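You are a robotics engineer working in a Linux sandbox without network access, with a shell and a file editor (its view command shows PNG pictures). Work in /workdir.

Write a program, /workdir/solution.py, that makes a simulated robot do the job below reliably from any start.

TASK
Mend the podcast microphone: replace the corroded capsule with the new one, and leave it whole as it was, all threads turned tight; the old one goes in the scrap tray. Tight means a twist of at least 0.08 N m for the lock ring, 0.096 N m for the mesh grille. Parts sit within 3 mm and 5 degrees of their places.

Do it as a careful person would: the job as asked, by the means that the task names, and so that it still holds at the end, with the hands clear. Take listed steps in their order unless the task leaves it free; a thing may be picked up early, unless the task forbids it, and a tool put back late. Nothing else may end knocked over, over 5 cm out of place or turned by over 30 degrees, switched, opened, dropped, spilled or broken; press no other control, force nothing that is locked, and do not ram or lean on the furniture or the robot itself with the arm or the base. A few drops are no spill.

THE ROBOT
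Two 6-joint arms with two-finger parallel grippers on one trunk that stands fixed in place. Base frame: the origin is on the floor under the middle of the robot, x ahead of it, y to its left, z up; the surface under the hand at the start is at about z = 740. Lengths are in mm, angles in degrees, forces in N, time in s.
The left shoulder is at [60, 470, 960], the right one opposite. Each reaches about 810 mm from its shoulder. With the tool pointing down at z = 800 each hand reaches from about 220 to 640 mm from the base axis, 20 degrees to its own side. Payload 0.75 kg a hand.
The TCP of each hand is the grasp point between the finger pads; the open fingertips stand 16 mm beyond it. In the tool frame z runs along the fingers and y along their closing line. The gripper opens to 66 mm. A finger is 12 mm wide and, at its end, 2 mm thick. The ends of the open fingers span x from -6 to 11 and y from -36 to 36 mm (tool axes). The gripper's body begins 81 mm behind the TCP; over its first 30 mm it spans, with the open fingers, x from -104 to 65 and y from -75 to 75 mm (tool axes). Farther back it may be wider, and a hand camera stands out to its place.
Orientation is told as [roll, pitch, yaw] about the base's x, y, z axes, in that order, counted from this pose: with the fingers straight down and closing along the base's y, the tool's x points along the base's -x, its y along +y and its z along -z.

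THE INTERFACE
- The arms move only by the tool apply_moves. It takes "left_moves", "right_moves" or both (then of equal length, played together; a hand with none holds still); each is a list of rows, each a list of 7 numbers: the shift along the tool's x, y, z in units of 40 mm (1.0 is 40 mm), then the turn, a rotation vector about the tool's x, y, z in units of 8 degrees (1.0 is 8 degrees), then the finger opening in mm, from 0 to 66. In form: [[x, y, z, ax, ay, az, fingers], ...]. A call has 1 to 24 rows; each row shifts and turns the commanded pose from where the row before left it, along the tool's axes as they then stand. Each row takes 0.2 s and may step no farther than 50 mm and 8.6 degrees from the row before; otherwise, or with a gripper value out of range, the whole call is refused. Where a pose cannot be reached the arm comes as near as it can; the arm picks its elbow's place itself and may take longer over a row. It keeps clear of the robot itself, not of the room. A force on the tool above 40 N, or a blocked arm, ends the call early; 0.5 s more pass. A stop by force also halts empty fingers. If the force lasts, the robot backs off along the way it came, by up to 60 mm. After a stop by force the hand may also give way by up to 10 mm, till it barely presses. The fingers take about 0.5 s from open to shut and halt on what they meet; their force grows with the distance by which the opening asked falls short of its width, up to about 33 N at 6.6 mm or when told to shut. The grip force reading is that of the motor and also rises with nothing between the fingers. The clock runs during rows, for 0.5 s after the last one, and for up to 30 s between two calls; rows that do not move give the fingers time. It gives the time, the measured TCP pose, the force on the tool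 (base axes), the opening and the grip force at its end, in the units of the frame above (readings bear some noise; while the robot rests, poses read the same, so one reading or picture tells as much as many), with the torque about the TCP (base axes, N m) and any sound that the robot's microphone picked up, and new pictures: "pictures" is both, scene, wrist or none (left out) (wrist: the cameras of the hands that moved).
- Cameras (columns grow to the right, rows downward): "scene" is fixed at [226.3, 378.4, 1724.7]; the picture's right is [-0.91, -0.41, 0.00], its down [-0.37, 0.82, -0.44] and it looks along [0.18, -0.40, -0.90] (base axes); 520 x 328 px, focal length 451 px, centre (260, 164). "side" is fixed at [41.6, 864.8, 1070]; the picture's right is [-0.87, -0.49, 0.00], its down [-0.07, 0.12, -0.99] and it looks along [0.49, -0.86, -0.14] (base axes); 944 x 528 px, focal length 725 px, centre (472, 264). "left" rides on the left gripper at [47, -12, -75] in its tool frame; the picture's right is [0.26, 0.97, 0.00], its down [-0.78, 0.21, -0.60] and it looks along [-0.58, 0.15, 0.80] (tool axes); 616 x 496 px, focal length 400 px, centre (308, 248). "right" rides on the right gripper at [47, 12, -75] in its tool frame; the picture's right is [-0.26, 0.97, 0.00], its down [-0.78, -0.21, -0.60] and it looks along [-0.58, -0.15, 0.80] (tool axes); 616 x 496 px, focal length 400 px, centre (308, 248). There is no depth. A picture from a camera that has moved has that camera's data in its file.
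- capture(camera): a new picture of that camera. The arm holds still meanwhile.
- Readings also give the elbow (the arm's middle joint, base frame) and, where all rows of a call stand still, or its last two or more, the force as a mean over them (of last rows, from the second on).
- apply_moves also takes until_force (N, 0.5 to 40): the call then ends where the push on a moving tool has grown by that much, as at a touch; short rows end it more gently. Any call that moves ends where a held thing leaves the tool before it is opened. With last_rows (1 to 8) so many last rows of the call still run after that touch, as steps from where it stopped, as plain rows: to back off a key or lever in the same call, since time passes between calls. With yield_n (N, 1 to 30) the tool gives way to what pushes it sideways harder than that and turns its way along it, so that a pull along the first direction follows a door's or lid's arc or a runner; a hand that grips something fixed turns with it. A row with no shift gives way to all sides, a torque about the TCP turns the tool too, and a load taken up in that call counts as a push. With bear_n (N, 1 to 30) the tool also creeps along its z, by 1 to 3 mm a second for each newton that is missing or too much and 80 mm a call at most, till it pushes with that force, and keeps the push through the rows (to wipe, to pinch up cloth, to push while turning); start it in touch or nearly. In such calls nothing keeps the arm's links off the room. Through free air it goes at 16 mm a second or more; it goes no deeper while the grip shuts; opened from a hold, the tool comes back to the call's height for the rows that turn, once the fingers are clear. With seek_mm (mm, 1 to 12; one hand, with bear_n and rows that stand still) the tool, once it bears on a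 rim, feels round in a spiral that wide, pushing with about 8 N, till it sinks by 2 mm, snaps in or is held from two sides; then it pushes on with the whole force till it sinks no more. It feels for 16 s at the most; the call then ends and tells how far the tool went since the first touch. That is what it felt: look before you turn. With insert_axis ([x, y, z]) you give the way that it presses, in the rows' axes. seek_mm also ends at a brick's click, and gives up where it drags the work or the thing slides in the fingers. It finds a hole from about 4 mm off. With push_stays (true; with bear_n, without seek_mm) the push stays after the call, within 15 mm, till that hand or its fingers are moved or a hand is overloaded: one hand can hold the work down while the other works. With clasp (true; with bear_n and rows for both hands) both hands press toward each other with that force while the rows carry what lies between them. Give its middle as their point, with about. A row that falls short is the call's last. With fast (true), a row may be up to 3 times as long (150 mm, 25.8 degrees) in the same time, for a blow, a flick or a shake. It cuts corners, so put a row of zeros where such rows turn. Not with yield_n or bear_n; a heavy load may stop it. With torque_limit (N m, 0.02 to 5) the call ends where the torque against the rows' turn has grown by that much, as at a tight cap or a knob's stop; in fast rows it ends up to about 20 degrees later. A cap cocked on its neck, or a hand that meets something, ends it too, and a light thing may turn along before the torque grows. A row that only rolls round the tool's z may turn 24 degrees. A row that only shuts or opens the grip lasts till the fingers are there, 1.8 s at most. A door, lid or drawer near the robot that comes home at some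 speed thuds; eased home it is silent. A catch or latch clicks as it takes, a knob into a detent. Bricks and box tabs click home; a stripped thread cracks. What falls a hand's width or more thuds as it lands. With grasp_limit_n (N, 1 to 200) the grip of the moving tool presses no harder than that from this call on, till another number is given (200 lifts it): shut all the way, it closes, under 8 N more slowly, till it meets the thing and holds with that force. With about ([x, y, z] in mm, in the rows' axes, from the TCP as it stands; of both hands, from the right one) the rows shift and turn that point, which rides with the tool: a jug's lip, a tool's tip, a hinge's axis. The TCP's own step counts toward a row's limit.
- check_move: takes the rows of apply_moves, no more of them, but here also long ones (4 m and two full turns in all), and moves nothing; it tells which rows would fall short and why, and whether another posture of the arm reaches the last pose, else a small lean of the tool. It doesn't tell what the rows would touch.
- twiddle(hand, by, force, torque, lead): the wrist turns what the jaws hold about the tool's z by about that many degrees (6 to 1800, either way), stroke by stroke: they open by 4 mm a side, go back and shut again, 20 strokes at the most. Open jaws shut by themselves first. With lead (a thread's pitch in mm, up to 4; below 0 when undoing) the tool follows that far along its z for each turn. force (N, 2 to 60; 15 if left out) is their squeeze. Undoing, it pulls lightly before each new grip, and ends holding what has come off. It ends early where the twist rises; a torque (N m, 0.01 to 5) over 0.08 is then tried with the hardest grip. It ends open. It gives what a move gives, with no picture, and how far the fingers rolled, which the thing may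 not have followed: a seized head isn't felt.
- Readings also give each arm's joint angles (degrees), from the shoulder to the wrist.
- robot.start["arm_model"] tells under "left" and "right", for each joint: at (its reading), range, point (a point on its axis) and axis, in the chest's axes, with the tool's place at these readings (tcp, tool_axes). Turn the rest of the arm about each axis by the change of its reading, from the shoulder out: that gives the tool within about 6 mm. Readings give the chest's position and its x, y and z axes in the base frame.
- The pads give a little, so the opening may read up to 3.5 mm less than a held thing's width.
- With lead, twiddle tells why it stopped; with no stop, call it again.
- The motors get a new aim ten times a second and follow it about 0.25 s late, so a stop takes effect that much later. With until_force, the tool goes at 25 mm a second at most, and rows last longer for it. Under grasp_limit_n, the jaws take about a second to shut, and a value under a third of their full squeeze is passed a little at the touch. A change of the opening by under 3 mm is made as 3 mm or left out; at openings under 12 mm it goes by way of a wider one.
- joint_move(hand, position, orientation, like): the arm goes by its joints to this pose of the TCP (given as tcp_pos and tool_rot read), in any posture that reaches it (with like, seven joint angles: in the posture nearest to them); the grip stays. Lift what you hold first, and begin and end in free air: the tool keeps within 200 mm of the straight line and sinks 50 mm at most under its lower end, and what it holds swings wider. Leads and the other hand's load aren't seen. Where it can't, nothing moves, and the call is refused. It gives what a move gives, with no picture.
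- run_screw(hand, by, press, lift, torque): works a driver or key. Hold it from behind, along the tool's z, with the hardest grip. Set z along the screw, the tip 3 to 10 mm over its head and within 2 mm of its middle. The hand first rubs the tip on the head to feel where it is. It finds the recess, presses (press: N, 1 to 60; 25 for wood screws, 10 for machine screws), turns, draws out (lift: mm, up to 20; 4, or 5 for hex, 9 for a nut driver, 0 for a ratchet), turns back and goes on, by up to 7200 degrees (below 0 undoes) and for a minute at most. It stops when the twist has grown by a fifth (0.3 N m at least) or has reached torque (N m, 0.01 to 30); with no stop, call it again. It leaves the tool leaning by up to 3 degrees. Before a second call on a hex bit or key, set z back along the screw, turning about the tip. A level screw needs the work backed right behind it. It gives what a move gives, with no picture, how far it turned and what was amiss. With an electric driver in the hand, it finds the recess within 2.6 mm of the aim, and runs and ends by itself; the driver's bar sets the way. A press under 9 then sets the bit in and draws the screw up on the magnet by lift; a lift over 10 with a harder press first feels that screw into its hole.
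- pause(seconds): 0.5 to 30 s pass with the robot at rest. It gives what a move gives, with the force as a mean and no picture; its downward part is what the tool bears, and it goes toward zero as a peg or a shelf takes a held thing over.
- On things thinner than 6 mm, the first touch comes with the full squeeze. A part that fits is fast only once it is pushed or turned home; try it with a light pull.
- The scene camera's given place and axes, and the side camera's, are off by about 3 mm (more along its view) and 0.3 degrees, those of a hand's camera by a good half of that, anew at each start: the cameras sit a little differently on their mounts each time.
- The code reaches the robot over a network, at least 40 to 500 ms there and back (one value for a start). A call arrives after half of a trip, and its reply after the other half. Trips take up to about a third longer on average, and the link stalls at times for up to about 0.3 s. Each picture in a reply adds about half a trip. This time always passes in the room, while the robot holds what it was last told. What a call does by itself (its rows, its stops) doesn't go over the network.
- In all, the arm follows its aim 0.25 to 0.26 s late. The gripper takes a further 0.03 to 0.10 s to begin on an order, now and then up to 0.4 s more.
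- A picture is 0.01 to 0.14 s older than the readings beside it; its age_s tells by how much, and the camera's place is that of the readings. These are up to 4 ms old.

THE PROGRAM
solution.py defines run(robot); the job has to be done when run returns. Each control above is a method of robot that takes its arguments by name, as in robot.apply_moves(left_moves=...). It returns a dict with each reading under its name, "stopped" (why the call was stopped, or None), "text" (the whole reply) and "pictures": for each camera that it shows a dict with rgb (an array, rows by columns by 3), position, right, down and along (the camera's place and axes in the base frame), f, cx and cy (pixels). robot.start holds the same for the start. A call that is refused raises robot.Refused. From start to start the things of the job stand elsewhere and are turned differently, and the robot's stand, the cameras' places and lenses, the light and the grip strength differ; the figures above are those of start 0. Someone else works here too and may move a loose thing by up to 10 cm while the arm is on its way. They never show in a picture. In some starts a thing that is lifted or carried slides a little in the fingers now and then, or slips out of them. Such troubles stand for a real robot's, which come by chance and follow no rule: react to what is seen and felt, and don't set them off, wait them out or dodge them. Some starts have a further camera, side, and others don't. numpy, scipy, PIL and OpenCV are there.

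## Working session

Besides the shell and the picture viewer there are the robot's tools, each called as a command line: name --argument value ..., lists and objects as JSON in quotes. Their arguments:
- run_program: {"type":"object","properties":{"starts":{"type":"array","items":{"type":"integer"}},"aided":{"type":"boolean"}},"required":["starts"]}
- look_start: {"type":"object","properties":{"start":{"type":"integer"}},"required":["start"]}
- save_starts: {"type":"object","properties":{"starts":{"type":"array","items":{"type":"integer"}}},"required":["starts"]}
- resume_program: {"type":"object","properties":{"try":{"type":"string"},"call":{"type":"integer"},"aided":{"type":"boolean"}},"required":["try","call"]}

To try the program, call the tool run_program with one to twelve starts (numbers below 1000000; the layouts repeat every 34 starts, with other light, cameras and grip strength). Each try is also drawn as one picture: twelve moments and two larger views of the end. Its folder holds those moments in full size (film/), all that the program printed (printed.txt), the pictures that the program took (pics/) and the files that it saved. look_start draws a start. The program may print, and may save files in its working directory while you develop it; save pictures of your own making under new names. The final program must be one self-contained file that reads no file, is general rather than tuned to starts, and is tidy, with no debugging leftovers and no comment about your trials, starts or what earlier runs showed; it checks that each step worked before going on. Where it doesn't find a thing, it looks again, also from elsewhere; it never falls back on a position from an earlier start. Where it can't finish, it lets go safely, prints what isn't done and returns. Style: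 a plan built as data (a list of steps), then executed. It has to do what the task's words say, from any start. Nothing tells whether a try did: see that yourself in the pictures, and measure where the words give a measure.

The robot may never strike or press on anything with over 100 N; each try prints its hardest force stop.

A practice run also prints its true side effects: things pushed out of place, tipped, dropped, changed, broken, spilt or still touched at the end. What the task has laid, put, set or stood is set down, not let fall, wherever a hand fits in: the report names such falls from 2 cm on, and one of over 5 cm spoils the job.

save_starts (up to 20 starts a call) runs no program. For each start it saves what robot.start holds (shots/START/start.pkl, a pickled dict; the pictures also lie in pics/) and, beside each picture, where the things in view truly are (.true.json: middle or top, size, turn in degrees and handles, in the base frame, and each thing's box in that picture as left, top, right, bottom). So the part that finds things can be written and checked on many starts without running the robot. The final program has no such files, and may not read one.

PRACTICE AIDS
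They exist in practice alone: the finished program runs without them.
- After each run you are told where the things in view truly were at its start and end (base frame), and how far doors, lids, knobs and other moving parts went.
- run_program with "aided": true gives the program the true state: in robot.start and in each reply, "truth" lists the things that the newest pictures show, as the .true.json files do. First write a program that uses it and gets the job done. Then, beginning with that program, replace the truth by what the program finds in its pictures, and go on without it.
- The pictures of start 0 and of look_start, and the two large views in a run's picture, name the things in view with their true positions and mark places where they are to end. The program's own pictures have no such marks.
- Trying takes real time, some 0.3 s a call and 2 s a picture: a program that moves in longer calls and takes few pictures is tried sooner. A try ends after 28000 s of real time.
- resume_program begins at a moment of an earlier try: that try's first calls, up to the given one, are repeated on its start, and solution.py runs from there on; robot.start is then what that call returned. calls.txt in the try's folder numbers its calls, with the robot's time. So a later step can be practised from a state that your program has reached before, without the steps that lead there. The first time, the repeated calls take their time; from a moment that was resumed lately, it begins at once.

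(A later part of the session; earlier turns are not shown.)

run_program --starts '[1073,1074,1075,1076,1077,1078,1079,1080,1081,1082,1083,1084]'

```text
start 1073: the program ran to its end; ended at 913 s after 544 calls; force stops 0; side effects: none; picture: runs/063_start1073/film.png
truly, at the start (base frame, mm): podcast microphone middle [519.0, 141.0, 796.0], turned -140.0 degrees; new capsule middle [397.0, 31.0, 755.0], turned -179.0 degrees; foam windscreen middle [519.0, 141.0, 876.0], turned -140.0 degrees; mesh grille middle [519.0, 141.0, 864.0], turned -140.0 degrees; scrap tray top [497.0, -62.0, 744.0], turned -91.0 degrees; capsule holder middle [412.0, -90.0, 746.0], turned 90.0 degrees; scrap tray middle [497.0, -62.0, 753.0], turned -91.0 degrees; black keycap middle [412.0, 406.0, 745.0], turned -84.0 degrees
truly, at the end (base frame, mm): podcast microphone middle [506.0, 149.0, 796.0], turned -135.0 degrees; new capsule middle [506.0, 149.0, 859.0], turned -164.0 degrees; foam windscreen middle [506.0, 149.0, 876.0], turned -126.0 degrees; mesh grille middle [506.0, 149.0, 864.0], turned 50.0 degrees; corroded capsule middle [504.0, -68.0, 759.0], turned -163.0 degrees; scrap tray top [497.0, -62.0, 744.0], turned -91.0 degrees; red keycap middle [412.0, 510.0, 745.0], turned -94.0 degrees; purple keycap middle [412.0, 458.0, 745.0], turned -92.0 degrees; red plug middle [458.0, -515.0, 745.0], turned 90.0 degrees; white keycap middle [472.0, 510.0, 745.0], turned -99.0 degrees; red plug middle [458.0, -475.0, 745.0], turned 90.0 degrees; black keycap middle [412.0, 406.0, 745.0], turned -84.0 degrees; blue keycap middle [472.0, 458.0, 745.0], turned -84.0 degrees; keypad case middle [512.0, 660.0, 757.0], turned -90.0 degrees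; yellow keycap middle [532.0, 510.0, 745.0], turned -92.0 degrees; orange keycap middle [472.0, 406.0, 745.0], turned -99.0 degrees
The microphone is mended.

start 1074: the program ran to its end; ended at 953 s after 518 calls; force stops 0; side effects: none; picture: runs/063_start1074/film.png
truly, at the start (base frame, mm): podcast microphone middle [353.0, 63.0, 796.0], turned -104.0 degrees; new capsule middle [321.0, -61.0, 755.0], turned -46.0 degrees; foam windscreen middle [353.0, 63.0, 876.0], turned -104.0 degrees; mesh grille middle [353.0, 63.0, 864.0], turned -104.0 degrees; scrap tray top [542.0, 43.0, 744.0], turned -32.0 degrees; capsule holder middle [412.0, -90.0, 746.0], turned 90.0 degrees; black keycap middle [412.0, 406.0, 745.0], turned -84.0 degrees; orange keycap middle [472.0, 406.0, 745.0], turned -99.0 degrees; purple keycap middle [412.0, 458.0, 745.0], turned -92.0 degrees; blue keycap middle [472.0, 458.0, 745.0], turned -84.0 degrees; scrap tray middle [542.0, 43.0, 753.0], turned -32.0 degrees; red keycap middle [412.0, 510.0, 745.0], turned -94.0 degrees; green keycap middle [532.0, 458.0, 745.0], turned -90.0 degrees; jog wheel middle [592.0, 400.0, 748.0], turned 90.0 degrees; white keycap middle [472.0, 510.0, 745.0], turned -99.0 degrees
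truly, at the end (base frame, mm): podcast microphone middle [354.0, 65.0, 796.0], turned -103.0 degrees; new capsule middle [353.0, 65.0, 859.0], turned -35.0 degrees; foam windscreen middle [354.0, 65.0, 876.0], turned -110.0 degrees; mesh grille middle [354.0, 65.0, 864.0], turned 57.0 degrees; corroded capsule middle [546.0, 45.0, 759.0], turned -95.0 degrees; scrap tray top [542.0, 43.0, 744.0], turned -32.0 degrees; red keycap middle [412.0, 510.0, 745.0], turned -94.0 degrees; purple keycap middle [412.0, 458.0, 745.0], turned -92.0 degrees; red plug middle [458.0, -515.0, 745.0], turned 90.0 degrees; white keycap middle [472.0, 510.0, 745.0], turned -99.0 degrees; red plug middle [458.0, -475.0, 745.0], turned 90.0 degrees; black keycap middle [412.0, 406.0, 745.0], turned -84.0 degrees; blue keycap middle [472.0, 458.0, 745.0], turned -84.0 degrees; keypad case middle [512.0, 660.0, 757.0], turned -90.0 degrees; yellow keycap middle [532.0, 510.0, 745.0], turned -92.0 degrees; orange keycap middle [472.0, 406.0, 745.0], turned -99.0 degrees
The microphone is mended.

start 1075: the program ran to its end; ended at 1104 s after 592 calls; force stops 0; side effects: none; picture: runs/063_start1075/film.png
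truly, at the start (base frame, mm): podcast microphone middle [483.0, 104.0, 796.0], turned -33.0 degrees; new capsule middle [382.0, -184.0, 755.0], turned -69.0 degrees; foam windscreen middle [483.0, 104.0, 876.0], turned -33.0 degrees; mesh grille middle [483.0, 104.0, 864.0], turned -33.0 degrees; scrap tray top [556.0, -63.0, 744.0], turned 146.0 degrees; capsule holder middle [412.0, -90.0, 746.0], turned 90.0 degrees; black keycap middle [412.0, 406.0, 745.0], turned -84.0 degrees; orange keycap middle [472.0, 406.0, 745.0], turned -99.0 degrees; scrap tray middle [556.0, -63.0, 753.0], turned 146.0 degrees; purple keycap middle [412.0, 458.0, 745.0], turned -92.0 degrees; blue keycap middle [472.0, 458.0, 745.0], turned -84.0 degrees
truly, at the end (base frame, mm): podcast microphone middle [471.0, 113.0, 796.0], turned -34.0 degrees; new capsule middle [471.0, 113.0, 859.0], turned 11.0 degrees; foam windscreen middle [471.0, 113.0, 876.0], turned -161.0 degrees; mesh grille middle [471.0, 113.0, 864.0], turned 142.0 degrees; corroded capsule middle [563.0, -62.0, 759.0], turned -53.0 degrees; scrap tray top [556.0, -63.0, 744.0], turned 146.0 degrees; red keycap middle [412.0, 510.0, 745.0], turned -94.0 degrees; purple keycap middle [412.0, 458.0, 745.0], turned -92.0 degrees; red plug middle [458.0, -515.0, 745.0], turned 90.0 degrees; white keycap middle [472.0, 510.0, 745.0], turned -99.0 degrees; red plug middle [458.0, -475.0, 745.0], turned 90.0 degrees; black keycap middle [412.0, 406.0, 745.0], turned -84.0 degrees; blue keycap middle [472.0, 458.0, 745.0], turned -84.0 degrees; keypad case middle [512.0, 660.0, 757.0], turned -90.0 degrees; yellow keycap middle [532.0, 510.0, 745.0], turned -92.0 degrees; orange keycap middle [472.0, 406.0, 745.0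], turned -99.0 degrees
The microphone is mended.

start 1076: the program ran to its end; ended at 1042 s after 558 calls; force stops 0; side effects: none; picture: runs/063_start1076/film.png
truly, at the start (base frame, mm): podcast microphone middle [375.0, 72.0, 796.0], turned -56.0 degrees; new capsule middle [497.0, 65.0, 755.0], turned 149.0 degrees; foam windscreen middle [375.0, 72.0, 876.0], turned -56.0 degrees; mesh grille middle [375.0, 72.0, 864.0], turned -56.0 degrees; scrap tray top [502.0, -120.0, 744.0], turned -90.0 degrees; capsule holder middle [362.0, -90.0, 746.0], turned 90.0 degrees; black keycap middle [362.0, 406.0, 745.0], turned -84.0 degrees; orange keycap middle [422.0, 406.0, 745.0], turned -99.0 degrees; scrap tray middle [502.0, -120.0, 753.0], turned -90.0 degrees; purple keycap middle [362.0, 458.0, 745.0], turned -92.0 degrees; blue keycap middle [422.0, 458.0, 745.0], turned -84.0 degrees; jog wheel middle [542.0, 400.0, 748.0], turned 90.0 degrees; green keycap middle [482.0, 458.0, 745.0], turned -90.0 degrees
truly, at the end (base frame, mm): podcast microphone middle [376.0, 70.0, 796.0], turned -57.0 degrees; new capsule middle [377.0, 71.0, 859.0], turned 138.0 degrees; foam windscreen middle [377.0, 70.0, 876.0], turned -65.0 degrees; mesh grille middle [376.0, 70.0, 864.0], turned 112.0 degrees; corroded capsule middle [512.0, -121.0, 759.0], turned -104.0 degrees; scrap tray top [504.0, -118.0, 744.0], turned -90.0 degrees; red keycap middle [362.0, 510.0, 745.0], turned -94.0 degrees; purple keycap middle [362.0, 458.0, 745.0], turned -92.0 degrees; white keycap middle [422.0, 510.0, 745.0], turned -99.0 degrees; red plug middle [408.0, -515.0, 745.0], turned 90.0 degrees; keypad case middle [462.0, 660.0, 757.0],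 turned -90.0 degrees; red plug middle [408.0, -475.0, 745.0], turned 90.0 degrees; blue keycap middle [422.0, 458.0, 745.0], turned -84.0 degrees; black keycap middle [362.0, 406.0, 745.0], turned -84.0 degrees; yellow keycap middle [482.0, 510.0, 745.0], turned -92.0 degrees; orange keycap middle [422.0, 406.0, 745.0], turned -99.0 degrees
The microphone is mended.

start 1077: the program ran to its end; ended at 883 s after 553 calls; force stops 0; side effects: none; picture: runs/063_start1077/film.png
truly, at the start (base frame, mm): podcast microphone middle [389.0, 91.0, 796.0], turned -124.0 degrees; new capsule middle [405.0, -126.0, 755.0], turned -72.0 degrees; foam windscreen middle [389.0, 91.0, 876.0], turned -124.0 degrees; mesh grille middle [389.0, 91.0, 864.0], turned -124.0 degrees; scrap tray top [502.0, -70.0, 744.0], turned -90.0 degrees; capsule holder middle [362.0, -40.0, 746.0], turned 90.0 degrees; scrap tray middle [502.0, -70.0, 753.0], turned -90.0 degrees; black keycap middle [362.0, 456.0, 745.0], turned -84.0 degrees; orange keycap middle [422.0, 456.0, 745.0], turned -99.0 degrees
truly, at the end (base frame, mm): podcast microphone middle [389.0, 90.0, 796.0], turned -125.0 degrees; new capsule middle [389.0, 90.0, 859.0], turned -44.0 degrees; foam windscreen middle [390.0, 90.0, 876.0], turned -126.0 degrees; mesh grille middle [389.0, 90.0, 864.0], turned 58.0 degrees; corroded capsule middle [508.0, -73.0, 759.0], turned -168.0 degrees; scrap tray top [504.0, -69.0, 744.0], turned -90.0 degrees; red keycap middle [362.0, 560.0, 745.0], turned -94.0 degrees; purple keycap middle [362.0, 508.0, 745.0], turned -92.0 degrees; white keycap middle [422.0, 560.0, 745.0], turned -99.0 degrees; black keycap middle [362.0, 456.0, 745.0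], turned -84.0 degrees; blue keycap middle [422.0, 508.0, 745.0], turned -84.0 degrees; red plug middle [408.0, -465.0, 745.0], turned 90.0 degrees; orange keycap middle [422.0, 456.0, 745.0], turned -99.0 degrees; yellow keycap middle [482.0, 560.0, 745.0], turned -92.0 degrees; keypad case middle [462.0, 710.0, 757.0], turned -90.0 degrees; green keycap middle [482.0, 508.0, 745.0], turned -90.0 degrees
The microphone is mended.

start 1078: the program ran to its end; ended at 975 s after 511 calls; force stops 0; side effects: none; picture: runs/063_start1078/film.png
truly, at the start (base frame, mm): podcast microphone middle [287.0, 61.0, 796.0], turned -63.0 degrees; new capsule middle [357.0, -155.0, 755.0], turned 151.0 degrees; foam windscreen middle [287.0, 61.0, 876.0], turned -63.0 degrees; mesh grille middle [287.0, 61.0, 864.0], turned -63.0 degrees; scrap tray top [441.0, 12.0, 744.0], turned -83.0 degrees; capsule holder middle [262.0, -90.0, 746.0], turned 90.0 degrees; scrap tray middle [441.0, 12.0, 753.0], turned -83.0 degrees; orange keycap middle [322.0, 406.0, 745.0], turned -99.0 degrees; black keycap middle [262.0, 406.0, 745.0], turned -84.0 degrees; leaflet middle [609.0, 95.0, 873.0], turned -93.0 degrees; jog wheel middle [442.0, 400.0, 748.0], turned 90.0 degrees; blue keycap middle [322.0, 458.0, 745.0], turned -84.0 degrees; purple keycap middle [262.0, 458.0, 745.0], turned -92.0 degrees; green keycap middle [382.0, 458.0, 745.0], turned -90.0 degrees
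truly, at the end (base frame, mm): podcast microphone middle [287.0, 60.0, 796.0], turned -64.0 degrees; new capsule middle [287.0, 60.0, 859.0], turned 125.0 degrees; foam windscreen middle [288.0, 60.0, 876.0], turned -60.0 degrees; mesh grille middle [287.0, 60.0, 864.0], turned 132.0 degrees; corroded capsule middle [435.0, 41.0, 756.0], turned 33.0 degrees; scrap tray top [441.0, 12.0, 744.0], turned -83.0 degrees; keypad case middle [362.0, 660.0, 757.0], turned -90.0 degrees; red plug middle [308.0, -515.0, 745.0], turned 90.0 degrees; red keycap middle [262.0, 510.0, 745.0], turned -94.0 degrees; white keycap middle [322.0, 510.0, 745.0], turned -99.0 degrees; red plug middle [308.0, -475.0, 745.0], turned 90.0 degrees; yellow keycap middle [382.0, 510.0, 745.0], turned -92.0 degrees; purple keycap middle [262.0, 458.0, 745.0], turned -92.0 degrees; blue keycap middle [322.0, 458.0, 745.0], turned -84.0 degrees; green keycap middle [382.0, 458.0, 745.0], turned -90.0 degrees; red patch lead middle [424.0, -495.0, 742.0]
The microphone is mended.

start 1079: the program ran to its end; ended at 1013 s after 575 calls; force stops 0; side effects: none; picture: runs/063_start1079/film.png
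truly, at the start (base frame, mm): podcast microphone middle [381.0, 76.0, 796.0], turned -66.0 degrees; new capsule middle [505.0, 109.0, 755.0], turned -30.0 degrees; foam windscreen middle [381.0, 76.0, 876.0], turned -66.0 degrees; mesh grille middle [381.0, 76.0, 864.0], turned -66.0 degrees; scrap tray top [552.0, -70.0, 744.0], turned -90.0 degrees; capsule holder middle [412.0, -40.0, 746.0], turned 90.0 degrees; scrap tray middle [552.0, -70.0, 753.0], turned -90.0 degrees
truly, at the end (base frame, mm): podcast microphone middle [382.0, 76.0, 796.0], turned -66.0 degrees; new capsule middle [382.0, 76.0, 859.0], turned -41.0 degrees; foam windscreen middle [382.0, 75.0, 876.0], turned -61.0 degrees; mesh grille middle [382.0, 76.0, 864.0], turned 105.0 degrees; corroded capsule middle [559.0, -66.0, 759.0], turned -177.0 degrees; scrap tray top [552.0, -70.0, 744.0], turned -90.0 degrees; red keycap middle [412.0, 560.0, 745.0], turned -94.0 degrees; purple keycap middle [412.0, 508.0, 745.0], turned -92.0 degrees; black keycap middle [412.0, 456.0, 745.0], turned -84.0 degrees; white keycap middle [472.0, 560.0, 745.0], turned -99.0 degrees; blue keycap middle [472.0, 508.0, 745.0], turned -84.0 degrees; red plug middle [458.0, -465.0, 745.0], turned 90.0 degrees; orange keycap middle [472.0, 456.0, 745.0], turned -99.0 degrees; red plug middle [458.0, -425.0, 745.0], turned 90.0 degrees; yellow keycap middle [532.0, 560.0, 745.0], turned -92.0 degrees; keypad case middle [512.0, 710.0, 757.0], turned -90.0 degrees
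The microphone is mended.

start 1080: the program ran to its end; ended at 862 s after 495 calls; force stops 0; side effects: none; picture: runs/063_start1080/film.png
truly, at the start (base frame, mm): podcast microphone middle [487.0, 195.0, 796.0], turned -113.0 degrees; new capsule middle [330.0, 45.0, 755.0], turned -31.0 degrees; foam windscreen middle [487.0, 195.0, 876.0], turned -113.0 degrees; mesh grille middle [487.0, 195.0, 864.0], turned -113.0 degrees; scrap tray top [507.0, 48.0, 744.0], turned 10.0 degrees; capsule holder middle [412.0, 60.0, 746.0], turned 90.0 degrees; scrap tray middle [507.0, 48.0, 753.0], turned 10.0 degrees; red plug middle [458.0, -325.0, 745.0], turned 90.0 degrees; black keycap middle [412.0, 556.0, 745.0], turned -84.0 degrees; orange keycap middle [472.0, 556.0, 745.0], turned -99.0 degrees; purple keycap middle [412.0, 608.0, 745.0], turned -92.0 degrees; red plug middle [458.0, -365.0, 745.0], turned 90.0 degrees; blue keycap middle [472.0, 608.0, 745.0], turned -84.0 degrees; jog wheel middle [592.0, 550.0, 748.0], turned 90.0 degrees
truly, at the end (base frame, mm): podcast microphone middle [487.0, 195.0, 796.0], turned -113.0 degrees; new capsule middle [487.0, 195.0, 859.0], turned 17.0 degrees; foam windscreen middle [487.0, 195.0, 876.0], turned -108.0 degrees; mesh grille middle [487.0, 195.0, 864.0], turned 54.0 degrees; corroded capsule middle [506.0, 40.0, 759.0], turned -123.0 degrees; scrap tray top [508.0, 48.0, 744.0], turned 10.0 degrees; purple keycap middle [412.0, 608.0, 745.0], turned -92.0 degrees; black keycap middle [412.0, 556.0, 745.0], turned -84.0 degrees; red keycap middle [412.0, 660.0, 745.0], turned -94.0 degrees; blue keycap middle [472.0, 608.0, 745.0], turned -84.0 degrees; orange keycap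 middle [472.0, 556.0, 745.0], turned -99.0 degrees; white keycap middle [472.0, 660.0, 745.0], turned -99.0 degrees; green keycap middle [532.0, 608.0, 745.0], turned -90.0 degrees; yellow keycap middle [532.0, 660.0, 745.0], turned -92.0 degrees; red plug middle [458.0, -365.0, 745.0], turned 90.0 degrees; jog wheel middle [592.0, 550.0, 748.0], turned 90.0 degrees
The microphone is mended.

start 1081: the program ran to its end; ended at 877 s after 499 calls; force stops 0; side effects: none; picture: runs/063_start1081/film.png
truly, at the start (base frame, mm): podcast microphone middle [425.0, 224.0, 796.0], turned -50.0 degrees; new capsule middle [529.0, 177.0, 755.0], turned 85.0 degrees; foam windscreen middle [425.0, 224.0, 876.0], turned -50.0 degrees; mesh grille middle [425.0, 224.0, 864.0], turned -50.0 degrees; scrap tray top [551.0, 44.0, 744.0], turned -131.0 degrees; capsule holder middle [412.0, 10.0, 746.0], turned 90.0 degrees; black keycap middle [412.0, 506.0, 745.0], turned -84.0 degrees; scrap tray middle [551.0, 44.0, 753.0], turned -131.0 degrees; orange keycap middle [472.0, 506.0, 745.0], turned -99.0 degrees; purple keycap middle [412.0, 558.0, 745.0], turned -92.0 degrees; blue keycap middle [472.0, 558.0, 745.0], turned -84.0 degrees; red keycap middle [412.0, 610.0, 745.0], turned -94.0 degrees; green keycap middle [532.0, 558.0, 745.0], turned -90.0 degrees; jog wheel middle [592.0, 500.0, 748.0], turned 90.0 degrees; white keycap middle [472.0, 610.0, 745.0], turned -99.0 degrees; yellow keycap middle [532.0, 610.0, 745.0], turned -92.0 degrees
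truly, at the end (base frame, mm): podcast microphone middle [424.0, 226.0, 796.0], turned -49.0 degrees; new capsule middle [424.0, 226.0, 859.0], turned 12.0 degrees; foam windscreen middle [424.0, 226.0, 876.0], turned -47.0 degrees; mesh grille middle [424.0, 226.0, 864.0], turned 146.0 degrees; corroded capsule middle [550.0, 33.0, 759.0], turned -57.0 degrees; scrap tray top [551.0, 44.0, 744.0], turned -131.0 degrees; red keycap middle [412.0, 610.0, 745.0], turned -94.0 degrees; purple keycap middle [412.0, 558.0, 745.0], turned -92.0 degrees; black keycap middle [412.0, 506.0, 745.0], turned -84.0 degrees; white keycap middle [472.0, 610.0, 745.0], turned -99.0 degrees; blue keycap middle [472.0, 558.0, 745.0], turned -84.0 degrees; orange keycap middle [472.0, 506.0, 745.0], turned -99.0 degrees; red plug middle [458.0, -415.0, 745.0], turned 90.0 degrees; yellow keycap middle [532.0, 610.0, 745.0], turned -92.0 degrees; green keycap middle [532.0, 558.0, 745.0], turned -90.0 degrees; red plug middle [458.0, -375.0, 745.0], turned 90.0 degrees
The microphone is mended.

start 1082: the program ran to its end; ended at 1019 s after 507 calls; force stops 0; side effects: none; picture: runs/063_start1082/film.png
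truly, at the start (base frame, mm): podcast microphone middle [401.0, 138.0, 796.0], turned -97.0 degrees; new capsule middle [281.0, -146.0, 755.0], turned -102.0 degrees; foam windscreen middle [401.0, 138.0, 876.0], turned -97.0 degrees; mesh grille middle [401.0, 138.0, 864.0], turned -97.0 degrees; scrap tray top [406.0, -82.0, 744.0], turned 103.0 degrees; capsule holder middle [312.0, -90.0, 746.0], turned 90.0 degrees; scrap tray middle [406.0, -82.0, 753.0], turned 103.0 degrees; orange keycap middle [372.0, 406.0, 745.0], turned -99.0 degrees; black keycap middle [312.0, 406.0, 745.0], turned -84.0 degrees; jog wheel middle [492.0, 400.0, 748.0], turned 90.0 degrees; blue keycap middle [372.0, 458.0, 745.0], turned -84.0 degrees; green keycap middle [432.0, 458.0, 745.0], turned -90.0 degrees; purple keycap middle [312.0, 458.0, 745.0], turned -92.0 degrees; white keycap middle [372.0, 510.0, 745.0], turned -99.0 degrees; yellow keycap middle [432.0, 510.0, 745.0], turned -92.0 degrees; red keycap middle [312.0, 510.0, 745.0], turned -94.0 degrees
truly, at the end (base frame, mm): podcast microphone middle [401.0, 138.0, 796.0], turned -99.0 degrees; new capsule middle [402.0, 138.0, 859.0], turned -70.0 degrees; foam windscreen middle [401.0, 138.0, 876.0], turned -97.0 degrees; mesh grille middle [401.0, 138.0, 864.0], turned 77.0 degrees; corroded capsule middle [392.0, -105.0, 759.0], turned -116.0 degrees; scrap tray top [401.0, -86.0, 744.0], turned 102.0 degrees; red keycap middle [312.0, 510.0, 745.0], turned -94.0 degrees; red plug middle [358.0, -515.0, 745.0], turned 90.0 degrees; white keycap middle [372.0, 510.0, 745.0], turned -99.0 degrees; red plug middle [358.0, -475.0, 745.0], turned 90.0 degrees; purple keycap middle [312.0, 458.0, 745.0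], turned -92.0 degrees; keypad case middle [412.0, 660.0, 757.0], turned -90.0 degrees; blue keycap middle [372.0, 458.0, 745.0], turned -84.0 degrees; yellow keycap middle [432.0, 510.0, 745.0], turned -92.0 degrees; black keycap middle [312.0, 406.0, 745.0], turned -84.0 degrees; green keycap middle [432.0, 458.0, 745.0], turned -90.0 degrees
The microphone is mended.

start 1083: the program ran to its end; ended at 867 s after 531 calls; force stops 0; side effects: none; picture: runs/063_start1083/film.png
truly, at the start (base frame, mm): podcast microphone middle [562.0, 211.0, 796.0], turned -92.0 degrees; new capsule middle [403.0, -47.0, 755.0], turned 121.0 degrees; foam windscreen middle [562.0, 211.0, 876.0], turned -92.0 degrees; mesh grille middle [562.0, 211.0, 864.0], turned -92.0 degrees; scrap tray top [525.0, 21.0, 744.0], turned 167.0 degrees; capsule holder middle [412.0, 10.0, 746.0], turned 90.0 degrees; scrap tray middle [525.0, 21.0, 753.0], turned 167.0 degrees; black keycap middle [412.0, 506.0, 745.0], turned -84.0 degrees; orange keycap middle [472.0, 506.0, 745.0], turned -99.0 degrees; purple keycap middle [412.0, 558.0, 745.0], turned -92.0 degrees; red plug middle [458.0, -375.0, 745.0], turned 90.0 degrees; blue keycap middle [472.0, 558.0, 745.0], turned -84.0 degrees; jog wheel middle [592.0, 500.0, 748.0], turned 90.0 degrees; green keycap middle [532.0, 558.0, 745.0], turned -90.0 degrees; red keycap middle [412.0, 610.0, 745.0], turned -94.0 degrees; red plug middle [458.0, -415.0, 745.0], turned 90.0 degrees
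truly, at the end (base frame, mm): podcast microphone middle [540.0, 221.0, 796.0], turned -94.0 degrees; new capsule middle [540.0, 221.0, 859.0], turned 149.0 degrees; foam windscreen middle [540.0, 222.0, 876.0], turned 5.0 degrees; mesh grille middle [540.0, 221.0, 864.0], turned 56.0 degrees; corroded capsule middle [525.0, 11.0, 759.0], turned -109.0 degrees; scrap tray top [525.0, 21.0, 744.0], turned 167.0 degrees; red keycap middle [412.0, 610.0, 745.0], turned -94.0 degrees; purple keycap middle [412.0, 558.0, 745.0], turned -92.0 degrees; black keycap middle [412.0, 506.0, 745.0], turned -84.0 degrees; white keycap middle [472.0, 610.0, 745.0], turned -99.0 degrees; blue keycap middle [472.0, 558.0, 745.0], turned -84.0 degrees; orange keycap middle [472.0, 506.0, 745.0], turned -99.0 degrees; red plug middle [458.0, -415.0, 745.0], turned 90.0 degrees; yellow keycap middle [532.0, 610.0, 745.0], turned -92.0 degrees; green keycap middle [532.0, 558.0, 745.0], turned -90.0 degrees; red plug middle [458.0, -375.0, 745.0], turned 90.0 degrees
The microphone is mended.

start 1084: the program ran to its end; ended at 926 s after 581 calls; force stops 0; side effects: none; picture: runs/063_start1084/film.png
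truly, at the start (base frame, mm): podcast microphone middle [481.0, 92.0, 796.0], turned -62.0 degrees; new capsule middle [327.0, -14.0, 755.0], turned -88.0 degrees; foam windscreen middle [481.0, 92.0, 876.0], turned -62.0 degrees; mesh grille middle [481.0, 92.0, 864.0], turned -62.0 degrees; scrap tray top [430.0, -188.0, 744.0], turned 24.0 degrees; capsule holder middle [412.0, -90.0, 746.0], turned 90.0 degrees; scrap tray middle [430.0, -188.0, 753.0], turned 24.0 degrees; black keycap middle [412.0, 406.0, 745.0], turned -84.0 degrees; orange keycap middle [472.0, 406.0, 745.0], turned -99.0 degrees
truly, at the end (base frame, mm): podcast microphone middle [462.0, 109.0, 796.0], turned -65.0 degrees; new capsule middle [462.0, 108.0, 859.0], turned -72.0 degrees; foam windscreen middle [463.0, 108.0, 876.0], turned -60.0 degrees; mesh grille middle [462.0, 109.0, 864.0], turned 128.0 degrees; corroded capsule middle [439.0, -182.0, 759.0], turned -155.0 degrees; scrap tray top [431.0, -187.0, 744.0], turned 24.0 degrees; red keycap middle [412.0, 510.0, 745.0], turned -94.0 degrees; purple keycap middle [412.0, 458.0, 745.0], turned -92.0 degrees; red plug middle [458.0, -515.0, 745.0], turned 90.0 degrees; white keycap middle [472.0, 510.0, 745.0], turned -99.0 degrees; red plug middle [458.0, -475.0, 745.0], turned 90.0 degrees; black keycap middle [412.0, 406.0, 745.0], turned -84.0 degrees; blue keycap middle [472.0, 458.0, 745.0], turned -84.0 degrees; keypad case middle [512.0, 660.0, 757.0], turned -90.0 degrees; yellow keycap middle [532.0, 510.0, 745.0], turned -92.0 degrees; orange keycap middle [472.0, 406.0, 745.0], turned -99.0 degrees
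The microphone is mended.
```

run_program --starts '[1085,1086,1087,1088,1089,1090,1091,1092,1093,1094,1095]'

```text
start 1085: the program ran to its end; ended at 1074 s after 565 calls; force stops 0; side effects: none; picture: runs/064_start1085/film.png
truly, at the start (base frame, mm): podcast microphone middle [491.0, 137.0, 796.0], turned -97.0 degrees; new capsule middle [348.0, -54.0, 755.0], turned 65.0 degrees; foam windscreen middle [491.0, 137.0, 876.0], turned -97.0 degrees; mesh grille middle [491.0, 137.0, 864.0], turned -97.0 degrees; scrap tray top [552.0, -120.0, 744.0], turned -90.0 degrees; black keycap middle [412.0, 406.0, 745.0], turned -84.0 degrees; capsule holder middle [412.0, -90.0, 746.0], turned 90.0 degrees; orange keycap middle [472.0, 406.0, 745.0], turned -99.0 degrees; purple keycap middle [412.0, 458.0, 745.0], turned -92.0 degrees; blue keycap middle [472.0, 458.0, 745.0], turned -84.0 degrees; jog wheel middle [592.0, 400.0, 748.0], turned 90.0 degrees; green keycap middle [532.0, 458.0, 745.0], turned -90.0 degrees; red keycap middle [412.0, 510.0, 745.0], turned -94.0 degrees; scrap tray middle [552.0, -120.0, 753.0], turned -90.0 degrees; white keycap middle [472.0, 510.0, 745.0], turned -99.0 degrees; yellow keycap middle [532.0, 510.0, 745.0], turned -92.0 degrees
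truly, at the end (base frame, mm): podcast microphone middle [492.0, 137.0, 796.0], turned -98.0 degrees; new capsule middle [492.0, 137.0, 859.0], turned 130.0 degrees; foam windscreen middle [492.0, 137.0, 876.0], turned -95.0 degrees; mesh grille middle [492.0, 137.0, 864.0], turned 81.0 degrees; corroded capsule middle [556.0, -119.0, 759.0], turned -84.0 degrees; scrap tray top [552.0, -120.0, 744.0], turned -90.0 degrees; red keycap middle [412.0, 510.0, 745.0], turned -94.0 degrees; purple keycap middle [412.0, 458.0, 745.0], turned -92.0 degrees; red plug middle [458.0, -515.0, 745.0], turned 90.0 degrees; red plug middle [458.0, -475.0, 745.0], turned 90.0 degrees; white keycap middle [472.0, 510.0, 745.0], turned -99.0 degrees; black keycap middle [412.0, 406.0, 745.0], turned -84.0 degrees; blue keycap middle [472.0, 458.0, 745.0], turned -84.0 degrees; keypad case middle [512.0, 660.0, 757.0], turned -90.0 degrees; yellow keycap middle [532.0, 510.0, 745.0], turned -92.0 degrees; orange keycap middle [472.0, 406.0, 745.0], turned -99.0 degrees
The microphone is mended.

start 1086: the program ran to its end; ended at 954 s after 595 calls; force stops 0; side effects: none; picture: runs/064_start1086/film.png
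truly, at the start (base frame, mm): podcast microphone middle [394.0, -17.0, 796.0], turned -89.0 degrees; new capsule middle [265.0, -56.0, 755.0], turned -136.0 degrees; foam windscreen middle [394.0, -17.0, 876.0], turned -89.0 degrees; mesh grille middle [394.0, -17.0, 864.0], turned -89.0 degrees; scrap tray top [452.0, -170.0, 744.0], turned -90.0 degrees; capsule holder middle [312.0, -140.0, 746.0], turned 90.0 degrees; scrap tray middle [452.0, -170.0, 753.0], turned -90.0 degrees; black keycap middle [312.0, 356.0, 745.0], turned -84.0 degrees; orange keycap middle [372.0, 356.0, 745.0], turned -99.0 degrees; purple keycap middle [312.0, 408.0, 745.0], turned -92.0 degrees
truly, at the end (base frame, mm): podcast microphone middle [390.0, -4.0, 796.0], turned -87.0 degrees; new capsule middle [389.0, -4.0, 859.0], turned -122.0 degrees; foam windscreen middle [390.0, -4.0, 876.0], turned -89.0 degrees; mesh grille middle [390.0, -4.0, 864.0], turned 77.0 degrees; corroded capsule middle [458.0, -169.0, 759.0], turned -85.0 degrees; scrap tray top [452.0, -170.0, 744.0], turned -90.0 degrees; red plug middle [358.0, -565.0, 745.0], turned 90.0 degrees; red plug middle [358.0, -525.0, 745.0], turned 90.0 degrees; keypad case middle [412.0, 610.0, 757.0], turned -90.0 degrees; red keycap middle [312.0, 460.0, 745.0], turned -94.0 degrees; white keycap middle [372.0, 460.0, 745.0], turned -99.0 degrees; purple keycap middle [312.0, 408.0, 745.0], turned -92.0 degrees; yellow keycap middle [432.0, 460.0, 745.0], turned -92.0 degrees; blue keycap middle [372.0, 408.0, 745.0], turned -84.0 degrees; red patch lead middle [474.0, -545.0, 742.0]; green keycap middle [432.0, 408.0, 745.0], turned -90.0 degrees
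The microphone is mended.

start 1087: the program ran to its end; ended at 966 s after 569 calls; force stops 0; side effects: none; picture: runs/064_start1087/film.png
truly, at the start (base frame, mm): podcast microphone middle [475.0, 145.0, 796.0], turned -73.0 degrees; new capsule middle [606.0, 139.0, 755.0], turned 74.0 degrees; foam windscreen middle [475.0, 145.0, 876.0], turned -73.0 degrees; mesh grille middle [475.0, 145.0, 864.0], turned -73.0 degrees; scrap tray top [552.0, -20.0, 744.0], turned -90.0 degrees; capsule holder middle [412.0, 10.0, 746.0], turned 90.0 degrees; scrap tray middle [552.0, -20.0, 753.0], turned -90.0 degrees; red plug middle [458.0, -375.0, 745.0], turned 90.0 degrees; black keycap middle [412.0, 506.0, 745.0], turned -84.0 degrees; orange keycap middle [472.0, 506.0, 745.0], turned -99.0 degrees; red plug middle [458.0, -415.0, 745.0], turned 90.0 degrees
truly, at the end (base frame, mm): podcast microphone middle [470.0, 145.0, 796.0], turned -78.0 degrees; new capsule middle [470.0, 145.0, 859.0], turned 35.0 degrees; foam windscreen middle [470.0, 145.0, 876.0], turned -70.0 degrees; mesh grille middle [470.0, 145.0, 864.0], turned 115.0 degrees; corroded capsule middle [552.0, -14.0, 759.0], turned -87.0 degrees; scrap tray top [552.0, -20.0, 744.0], turned -90.0 degrees; red keycap middle [412.0, 610.0, 745.0], turned -94.0 degrees; purple keycap middle [412.0, 558.0, 745.0], turned -92.0 degrees; black keycap middle [412.0, 506.0, 745.0], turned -84.0 degrees; white keycap middle [472.0, 610.0, 745.0], turned -99.0 degrees; blue keycap middle [472.0, 558.0, 745.0], turned -84.0 degrees; orange keycap middle [472.0, 506.0, 745.0], turned -99.0 degrees; yellow keycap middle [532.0, 610.0, 745.0], turned -92.0 degrees;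 green keycap middle [532.0, 558.0, 745.0], turned -90.0 degrees; red plug middle [458.0, -415.0, 745.0], turned 90.0 degrees; keypad case middle [512.0, 760.0, 757.0], turned -90.0 degrees
The microphone is mended.

start 1088: the program ran to its end; ended at 975 s after 554 calls; force stops 0; side effects: none; picture: runs/064_start1088/film.png
truly, at the start (base frame, mm): podcast microphone middle [479.0, 156.0, 796.0], turned -60.0 degrees; new capsule middle [294.0, -88.0, 755.0], turned -145.0 degrees; foam windscreen middle [479.0, 156.0, 876.0], turned -60.0 degrees; mesh grille middle [479.0, 156.0, 864.0], turned -60.0 degrees; scrap tray top [502.0, -70.0, 744.0], turned -90.0 degrees; capsule holder middle [362.0, -40.0, 746.0], turned 90.0 degrees; scrap tray middle [502.0, -70.0, 753.0], turned -90.0 degrees; black keycap middle [362.0, 456.0, 745.0], turned -84.0 degrees; orange keycap middle [422.0, 456.0, 745.0], turned -99.0 degrees; purple keycap middle [362.0, 508.0, 745.0], turned -92.0 degrees; jog wheel middle [542.0, 450.0, 748.0], turned 90.0 degrees; blue keycap middle [422.0, 508.0, 745.0], turned -84.0 degrees; green keycap middle [482.0, 508.0, 745.0], turned -90.0 degrees
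truly, at the end (base frame, mm): podcast microphone middle [480.0, 156.0, 796.0], turned -61.0 degrees; new capsule middle [480.0, 156.0, 859.0], turned -116.0 degrees; foam windscreen middle [479.0, 156.0, 876.0], turned -58.0 degrees; mesh grille middle [480.0, 156.0, 864.0], turned 132.0 degrees; corroded capsule middle [508.0, -70.0, 759.0], turned -108.0 degrees; scrap tray top [502.0, -69.0, 744.0], turned -90.0 degrees; red keycap middle [362.0, 560.0, 745.0], turned -94.0 degrees; purple keycap middle [362.0, 508.0, 745.0], turned -92.0 degrees; white keycap middle [422.0, 560.0, 745.0], turned -99.0 degrees; black keycap middle [362.0, 456.0, 745.0], turned -84.0 degrees; blue keycap middle [422.0, 508.0, 745.0], turned -84.0 degrees; red plug middle [408.0, -465.0, 745.0], turned 90.0 degrees; orange keycap middle [422.0, 456.0, 745.0], turned -99.0 degrees; yellow keycap middle [482.0, 560.0, 745.0], turned -92.0 degrees; red plug middle [408.0, -425.0, 745.0], turned 90.0 degrees; keypad case middle [462.0, 710.0, 757.0], turned -90.0 degrees
The microphone is mended.

start 1089: the program ran to its end; ended at 933 s after 545 calls; force stops 0; side effects: none; picture: runs/064_start1089/film.png
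truly, at the start (base frame, mm): podcast microphone middle [441.0, 151.0, 796.0], turned -79.0 degrees; new capsule middle [579.0, 116.0, 755.0], turned 99.0 degrees; foam windscreen middle [441.0, 151.0, 876.0], turned -79.0 degrees; mesh grille middle [441.0, 151.0, 864.0], turned -79.0 degrees; scrap tray top [523.0, -47.0, 744.0], turned -142.0 degrees; black keycap middle [412.0, 456.0, 745.0], turned -84.0 degrees; orange keycap middle [472.0, 456.0, 745.0], turned -99.0 degrees; capsule holder middle [412.0, -40.0, 746.0], turned 90.0 degrees; purple keycap middle [412.0, 508.0, 745.0], turned -92.0 degrees; blue keycap middle [472.0, 508.0, 745.0], turned -84.0 degrees; jog wheel middle [592.0, 450.0, 748.0], turned 90.0 degrees; green keycap middle [532.0, 508.0, 745.0], turned -90.0 degrees; red keycap middle [412.0, 560.0, 745.0], turned -94.0 degrees; white keycap middle [472.0, 560.0, 745.0], turned -99.0 degrees; yellow keycap middle [532.0, 560.0, 745.0], turned -92.0 degrees; scrap tray middle [523.0, -47.0, 753.0], turned -142.0 degrees
truly, at the end (base frame, mm): podcast microphone middle [442.0, 151.0, 796.0], turned -79.0 degrees; new capsule middle [441.0, 151.0, 859.0], turned 56.0 degrees; foam windscreen middle [441.0, 152.0, 876.0], turned -79.0 degrees; mesh grille middle [442.0, 151.0, 864.0], turned 108.0 degrees; corroded capsule middle [531.0, -45.0, 759.0], turned -114.0 degrees; scrap tray top [523.0, -47.0, 744.0], turned -142.0 degrees; red keycap middle [412.0, 560.0, 745.0], turned -94.0 degrees; purple keycap middle [412.0, 508.0, 745.0], turned -92.0 degrees; black keycap middle [412.0, 456.0, 745.0], turned -84.0 degrees; white keycap middle [472.0, 560.0, 745.0], turned -99.0 degrees; blue keycap middle [472.0, 508.0,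 745.0], turned -84.0 degrees; red plug middle [458.0, -465.0, 745.0], turned 90.0 degrees; orange keycap middle [472.0, 456.0, 745.0], turned -99.0 degrees; red plug middle [458.0, -425.0, 745.0], turned 90.0 degrees; yellow keycap middle [532.0, 560.0, 745.0], turned -92.0 degrees; keypad case middle [512.0, 710.0, 757.0], turned -90.0 degrees
The microphone is mended.

start 1090: the program ran to its end; ended at 971 s after 610 calls; force stops 0; side effects: none; picture: runs/064_start1090/film.png
truly, at the start (base frame, mm): podcast microphone middle [495.0, 108.0, 796.0], turned -62.0 degrees; new capsule middle [313.0, 88.0, 755.0], turned 75.0 degrees; foam windscreen middle [495.0, 108.0, 876.0], turned -62.0 degrees; mesh grille middle [495.0, 108.0, 864.0], turned -62.0 degrees; scrap tray top [502.0, -70.0, 744.0], turned -90.0 degrees; capsule holder middle [362.0, -40.0, 746.0], turned 90.0 degrees; scrap tray middle [502.0, -70.0, 753.0], turned -90.0 degrees; orange keycap middle [422.0, 456.0, 745.0], turned -99.0 degrees; black keycap middle [362.0, 456.0, 745.0], turned -84.0 degrees; jog wheel middle [542.0, 450.0, 748.0], turned 90.0 degrees; blue keycap middle [422.0, 508.0, 745.0], turned -84.0 degrees; purple keycap middle [362.0, 508.0, 745.0], turned -92.0 degrees; green keycap middle [482.0, 508.0, 745.0], turned -90.0 degrees; leaflet middle [730.0, 148.0, 873.0], turned -99.0 degrees; white keycap middle [422.0, 560.0, 745.0], turned -99.0 degrees; red keycap middle [362.0, 560.0, 745.0], turned -94.0 degrees
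truly, at the end (base frame, mm): podcast microphone middle [484.0, 117.0, 796.0], turned -68.0 degrees; new capsule middle [484.0, 117.0, 859.0], turned 91.0 degrees; foam windscreen middle [484.0, 117.0, 876.0], turned -162.0 degrees; mesh grille middle [484.0, 117.0, 864.0], turned 115.0 degrees; corroded capsule middle [506.0, -75.0, 759.0], turned -121.0 degrees; scrap tray top [502.0, -70.0, 744.0], turned -90.0 degrees; red keycap middle [362.0, 560.0, 745.0], turned -94.0 degrees; purple keycap middle [362.0, 508.0, 745.0], turned -92.0 degrees; white keycap middle [422.0, 560.0, 745.0], turned -99.0 degrees; black keycap middle [362.0, 456.0, 745.0], turned -84.0 degrees; blue keycap middle [422.0, 508.0, 745.0], turned -84.0 degrees; red plug middle [408.0, -465.0, 745.0], turned 90.0 degrees; orange keycap middle [422.0, 456.0, 745.0], turned -99.0 degrees; yellow keycap middle [482.0, 560.0, 745.0], turned -92.0 degrees; keypad case middle [462.0, 710.0, 757.0], turned -90.0 degrees; green keycap middle [482.0, 508.0, 745.0], turned -90.0 degrees
The microphone is mended.

start 1091: the program ran to its end; ended at 1192 s after 755 calls; force stops 0; side effects: none; picture: runs/064_start1091/film.png
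truly, at the start (base frame, mm): podcast microphone middle [528.0, 119.0, 796.0], turned -100.0 degrees; new capsule middle [292.0, -166.0, 755.0], turned -122.0 degrees; foam windscreen middle [528.0, 119.0, 876.0], turned -100.0 degrees; mesh grille middle [528.0, 119.0, 864.0], turned -100.0 degrees; scrap tray top [343.0, 6.0, 744.0], turned 100.0 degrees; scrap tray middle [343.0, 6.0, 753.0], turned 100.0 degrees; capsule holder middle [362.0, -90.0, 746.0], turned 90.0 degrees; black keycap middle [362.0, 406.0, 745.0], turned -84.0 degrees; orange keycap middle [422.0, 406.0, 745.0], turned -99.0 degrees
truly, at the end (base frame, mm): podcast microphone middle [521.0, 128.0, 796.0], turned -99.0 degrees; new capsule middle [521.0, 127.0, 859.0], turned -92.0 degrees; foam windscreen middle [521.0, 128.0, 876.0], turned -88.0 degrees; mesh grille middle [521.0, 128.0, 864.0], turned 94.0 degrees; corroded capsule middle [349.0, 7.0, 759.0], turned -121.0 degrees; scrap tray top [343.0, 6.0, 744.0], turned 100.0 degrees; red keycap middle [362.0, 510.0, 745.0], turned -94.0 degrees; red plug middle [408.0, -515.0, 745.0], turned 90.0 degrees; purple keycap middle [362.0, 458.0, 745.0], turned -92.0 degrees; white keycap middle [422.0, 510.0, 745.0], turned -99.0 degrees; red plug middle [408.0, -475.0, 745.0], turned 90.0 degrees; keypad case middle [462.0, 660.0, 757.0], turned -90.0 degrees; blue keycap middle [422.0, 458.0, 745.0], turned -84.0 degrees; black keycap middle [362.0, 406.0, 745.0], turned -84.0 degrees; yellow keycap middle [482.0, 510.0, 745.0], turned -92.0 degrees; orange keycap middle [422.0, 406.0, 745.0], turned -99.0 degrees
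The microphone is mended.

start 1092: the program ran to its end; ended at 480 s after 244 calls; force stops 0; side effects: mic capsule old was dropped, not set down; picture: runs/064_start1092/film.png
truly, at the start (base frame, mm): podcast microphone middle [436.0, 84.0, 796.0], turned -51.0 degrees; new capsule middle [292.0, -167.0, 755.0], turned 125.0 degrees; foam windscreen middle [436.0, 84.0, 876.0], turned -51.0 degrees; mesh grille middle [436.0, 84.0, 864.0], turned -51.0 degrees; scrap tray top [446.0, -71.0, 744.0], turned 79.0 degrees; capsule holder middle [362.0, -90.0, 746.0], turned 90.0 degrees; scrap tray middle [446.0, -71.0, 753.0], turned 79.0 degrees; black keycap middle [362.0, 406.0, 745.0], turned -84.0 degrees
truly, at the end (base frame, mm): podcast microphone middle [436.0, 85.0, 796.0], turned -50.0 degrees; new capsule middle [292.0, -167.0, 755.0], turned 125.0 degrees; foam windscreen middle [342.0, 190.0, 769.0], turned -28.0 degrees; lock ring middle [513.0, 209.0, 747.0], turned 166.0 degrees; mesh grille middle [435.0, 239.0, 769.0], turned 161.0 degrees; corroded capsule middle [683.0, 123.0, 752.0], turned 80.0 degrees; scrap tray top [446.0, -71.0, 744.0], turned 79.0 degrees; red keycap middle [362.0, 510.0, 745.0], turned -94.0 degrees; red plug middle [408.0, -515.0, 745.0], turned 90.0 degrees; purple keycap middle [362.0, 458.0, 745.0], turned -92.0 degrees; white keycap middle [422.0, 510.0, 745.0], turned -99.0 degrees; red plug middle [408.0, -475.0, 745.0], turned 90.0 degrees; keypad case middle [462.0, 660.0, 757.0], turned -90.0 degrees; blue keycap middle [422.0, 458.0, 745.0], turned -84.0 degrees; black keycap middle [362.0, 406.0, 745.0], turned -84.0 degrees; yellow keycap middle [482.0, 510.0, 745.0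], turned -92.0 degrees
Trying again, because the corroded capsule has slipped from the fingers.
Stopped, because no hand gets at the corroded capsule. Not done: put the corroded capsule in the scrap tray; put the new capsule in; put the lock ring on; tighten the lock ring; put the mesh grille on; tighten the mesh grille; put the microphone back in its place; push the foam windscreen on; take the hands away.

start 1093: the program ran to its end; ended at 1061 s after 610 calls; force stops 0; side effects: none; picture: runs/064_start1093/film.png
truly, at the start (base frame, mm): podcast microphone middle [524.0, 120.0, 796.0], turned -134.0 degrees; new capsule middle [299.0, -7.0, 755.0], turned 160.0 degrees; foam windscreen middle [524.0, 120.0, 876.0], turned -134.0 degrees; mesh grille middle [524.0, 120.0, 864.0], turned -134.0 degrees; scrap tray top [491.0, -82.0, 744.0], turned -126.0 degrees; capsule holder middle [362.0, -90.0, 746.0], turned 90.0 degrees; black keycap middle [362.0, 406.0, 745.0], turned -84.0 degrees; orange keycap middle [422.0, 406.0, 745.0], turned -99.0 degrees; scrap tray middle [491.0, -82.0, 753.0], turned -126.0 degrees; purple keycap middle [362.0, 458.0, 745.0], turned -92.0 degrees; blue keycap middle [422.0, 458.0, 745.0], turned -84.0 degrees; jog wheel middle [542.0, 400.0, 748.0], turned 90.0 degrees; green keycap middle [482.0, 458.0, 745.0], turned -90.0 degrees; red keycap middle [362.0, 510.0, 745.0], turned -94.0 degrees; white keycap middle [422.0, 510.0, 745.0], turned -99.0 degrees; yellow keycap middle [482.0, 510.0, 745.0], turned -92.0 degrees
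truly, at the end (base frame, mm): podcast microphone middle [515.0, 133.0, 796.0], turned -130.0 degrees; new capsule middle [515.0, 133.0, 859.0], turned 133.0 degrees; foam windscreen middle [515.0, 133.0, 876.0], turned -168.0 degrees; mesh grille middle [515.0, 133.0, 864.0], turned 32.0 degrees; corroded capsule middle [496.0, -79.0, 759.0], turned 4.0 degrees; scrap tray top [491.0, -82.0, 744.0], turned -126.0 degrees; red keycap middle [362.0, 510.0, 745.0], turned -94.0 degrees; red plug middle [408.0, -515.0, 745.0], turned 90.0 degrees; purple keycap middle [362.0, 458.0, 745.0], turned -92.0 degrees; white keycap middle [422.0, 510.0, 745.0], turned -99.0 degrees; red plug middle [408.0, -475.0, 745.0], turned 90.0 degrees; keypad case middle [462.0, 660.0, 757.0], turned -90.0 degrees; blue keycap middle [422.0, 458.0, 745.0], turned -84.0 degrees; black keycap middle [362.0, 406.0, 745.0], turned -84.0 degrees; yellow keycap middle [482.0, 510.0, 745.0], turned -92.0 degrees; orange keycap middle [422.0, 406.0, 745.0], turned -99.0 degrees
The microphone is mended.

start 1094: the program ran to its end; ended at 887 s after 560 calls; force stops 0; side effects: none; picture: runs/064_start1094/film.png
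truly, at the start (base frame, mm): podcast microphone middle [322.0, 33.0, 796.0], turned -113.0 degrees; new capsule middle [450.0, -19.0, 755.0], turned 128.0 degrees; foam windscreen middle [322.0, 33.0, 876.0], turned -113.0 degrees; mesh grille middle [322.0, 33.0, 864.0], turned -113.0 degrees; scrap tray top [462.0, -134.0, 744.0], turned 121.0 degrees; capsule holder middle [362.0, -140.0, 746.0], turned 90.0 degrees; scrap tray middle [462.0, -134.0, 753.0], turned 121.0 degrees; leaflet middle [651.0, 43.0, 873.0], turned -87.0 degrees; black keycap middle [362.0, 356.0, 745.0], turned -84.0 degrees; orange keycap middle [422.0, 356.0, 745.0], turned -99.0 degrees
truly, at the end (base frame, mm): podcast microphone middle [320.0, 29.0, 796.0], turned -115.0 degrees; new capsule middle [320.0, 29.0, 859.0], turned 101.0 degrees; foam windscreen middle [321.0, 28.0, 876.0], turned -115.0 degrees; mesh grille middle [320.0, 29.0, 864.0], turned 73.0 degrees; corroded capsule middle [472.0, -133.0, 759.0], turned -127.0 degrees; scrap tray top [462.0, -134.0, 744.0], turned 121.0 degrees; red plug middle [408.0, -565.0, 745.0], turned 90.0 degrees; red plug middle [408.0, -525.0, 745.0], turned 90.0 degrees; red keycap middle [362.0, 460.0, 745.0], turned -94.0 degrees; keypad case middle [462.0, 610.0, 757.0], turned -90.0 degrees; white keycap middle [422.0, 460.0, 745.0], turned -99.0 degrees; purple keycap middle [362.0, 408.0, 745.0], turned -92.0 degrees; blue keycap middle [422.0, 408.0, 745.0], turned -84.0 degrees; yellow keycap middle [482.0, 460.0, 745.0], turned -92.0 degrees; black keycap middle [362.0, 356.0, 745.0], turned -84.0 degrees; red patch lead middle [524.0, -545.0, 742.0]
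The microphone is mended.

start 1095: the program ran to its end; ended at 1004 s after 535 calls; force stops 0; side effects: none; picture: runs/064_start1095/film.png
truly, at the start (base frame, mm): podcast microphone middle [369.0, 96.0, 796.0], turned -101.0 degrees; new capsule middle [387.0, -48.0, 755.0], turned -75.0 degrees; foam windscreen middle [369.0, 96.0, 876.0], turned -101.0 degrees; mesh grille middle [369.0, 96.0, 864.0], turned -101.0 degrees; scrap tray top [402.0, -170.0, 744.0], turned -90.0 degrees; capsule holder middle [262.0, -140.0, 746.0], turned 90.0 degrees; scrap tray middle [402.0, -170.0, 753.0], turned -90.0 degrees; orange keycap middle [322.0, 356.0, 745.0], turned -99.0 degrees; jog wheel middle [442.0, 350.0, 748.0], turned 90.0 degrees; black keycap middle [262.0, 356.0, 745.0], turned -84.0 degrees; blue keycap middle [322.0, 408.0, 745.0], turned -84.0 degrees; green keycap middle [382.0, 408.0, 745.0], turned -90.0 degrees; leaflet middle [606.0, 105.0, 873.0], turned -93.0 degrees; purple keycap middle [262.0, 408.0, 745.0], turned -92.0 degrees; white keycap middle [322.0, 460.0, 745.0], turned -99.0 degrees; yellow keycap middle [382.0, 460.0, 745.0], turned -92.0 degrees
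truly, at the end (base frame, mm): podcast microphone middle [370.0, 96.0, 796.0], turned -102.0 degrees; new capsule middle [370.0, 96.0, 859.0], turned -70.0 degrees; foam windscreen middle [370.0, 96.0, 876.0], turned -100.0 degrees; mesh grille middle [370.0, 96.0, 864.0], turned 86.0 degrees; corroded capsule middle [408.0, -176.0, 759.0], turned -108.0 degrees; scrap tray top [403.0, -169.0, 744.0], turned -90.0 degrees; red plug middle [308.0, -565.0, 745.0], turned 90.0 degrees; keypad case middle [362.0, 610.0, 757.0], turned -90.0 degrees; red plug middle [308.0, -525.0, 745.0], turned 90.0 degrees; red keycap middle [262.0, 460.0, 745.0], turned -94.0 degrees; white keycap middle [322.0, 460.0, 745.0], turned -99.0 degrees; red patch lead middle [424.0, -545.0, 742.0]; yellow keycap middle [382.0, 460.0, 745.0], turned -92.0 degrees; purple keycap middle [262.0, 408.0, 745.0], turned -92.0 degrees; blue keycap middle [322.0, 408.0, 745.0], turned -84.0 degrees; green keycap middle [382.0, 408.0, 745.0], turned -90.0 degrees
The microphone is mended.
```

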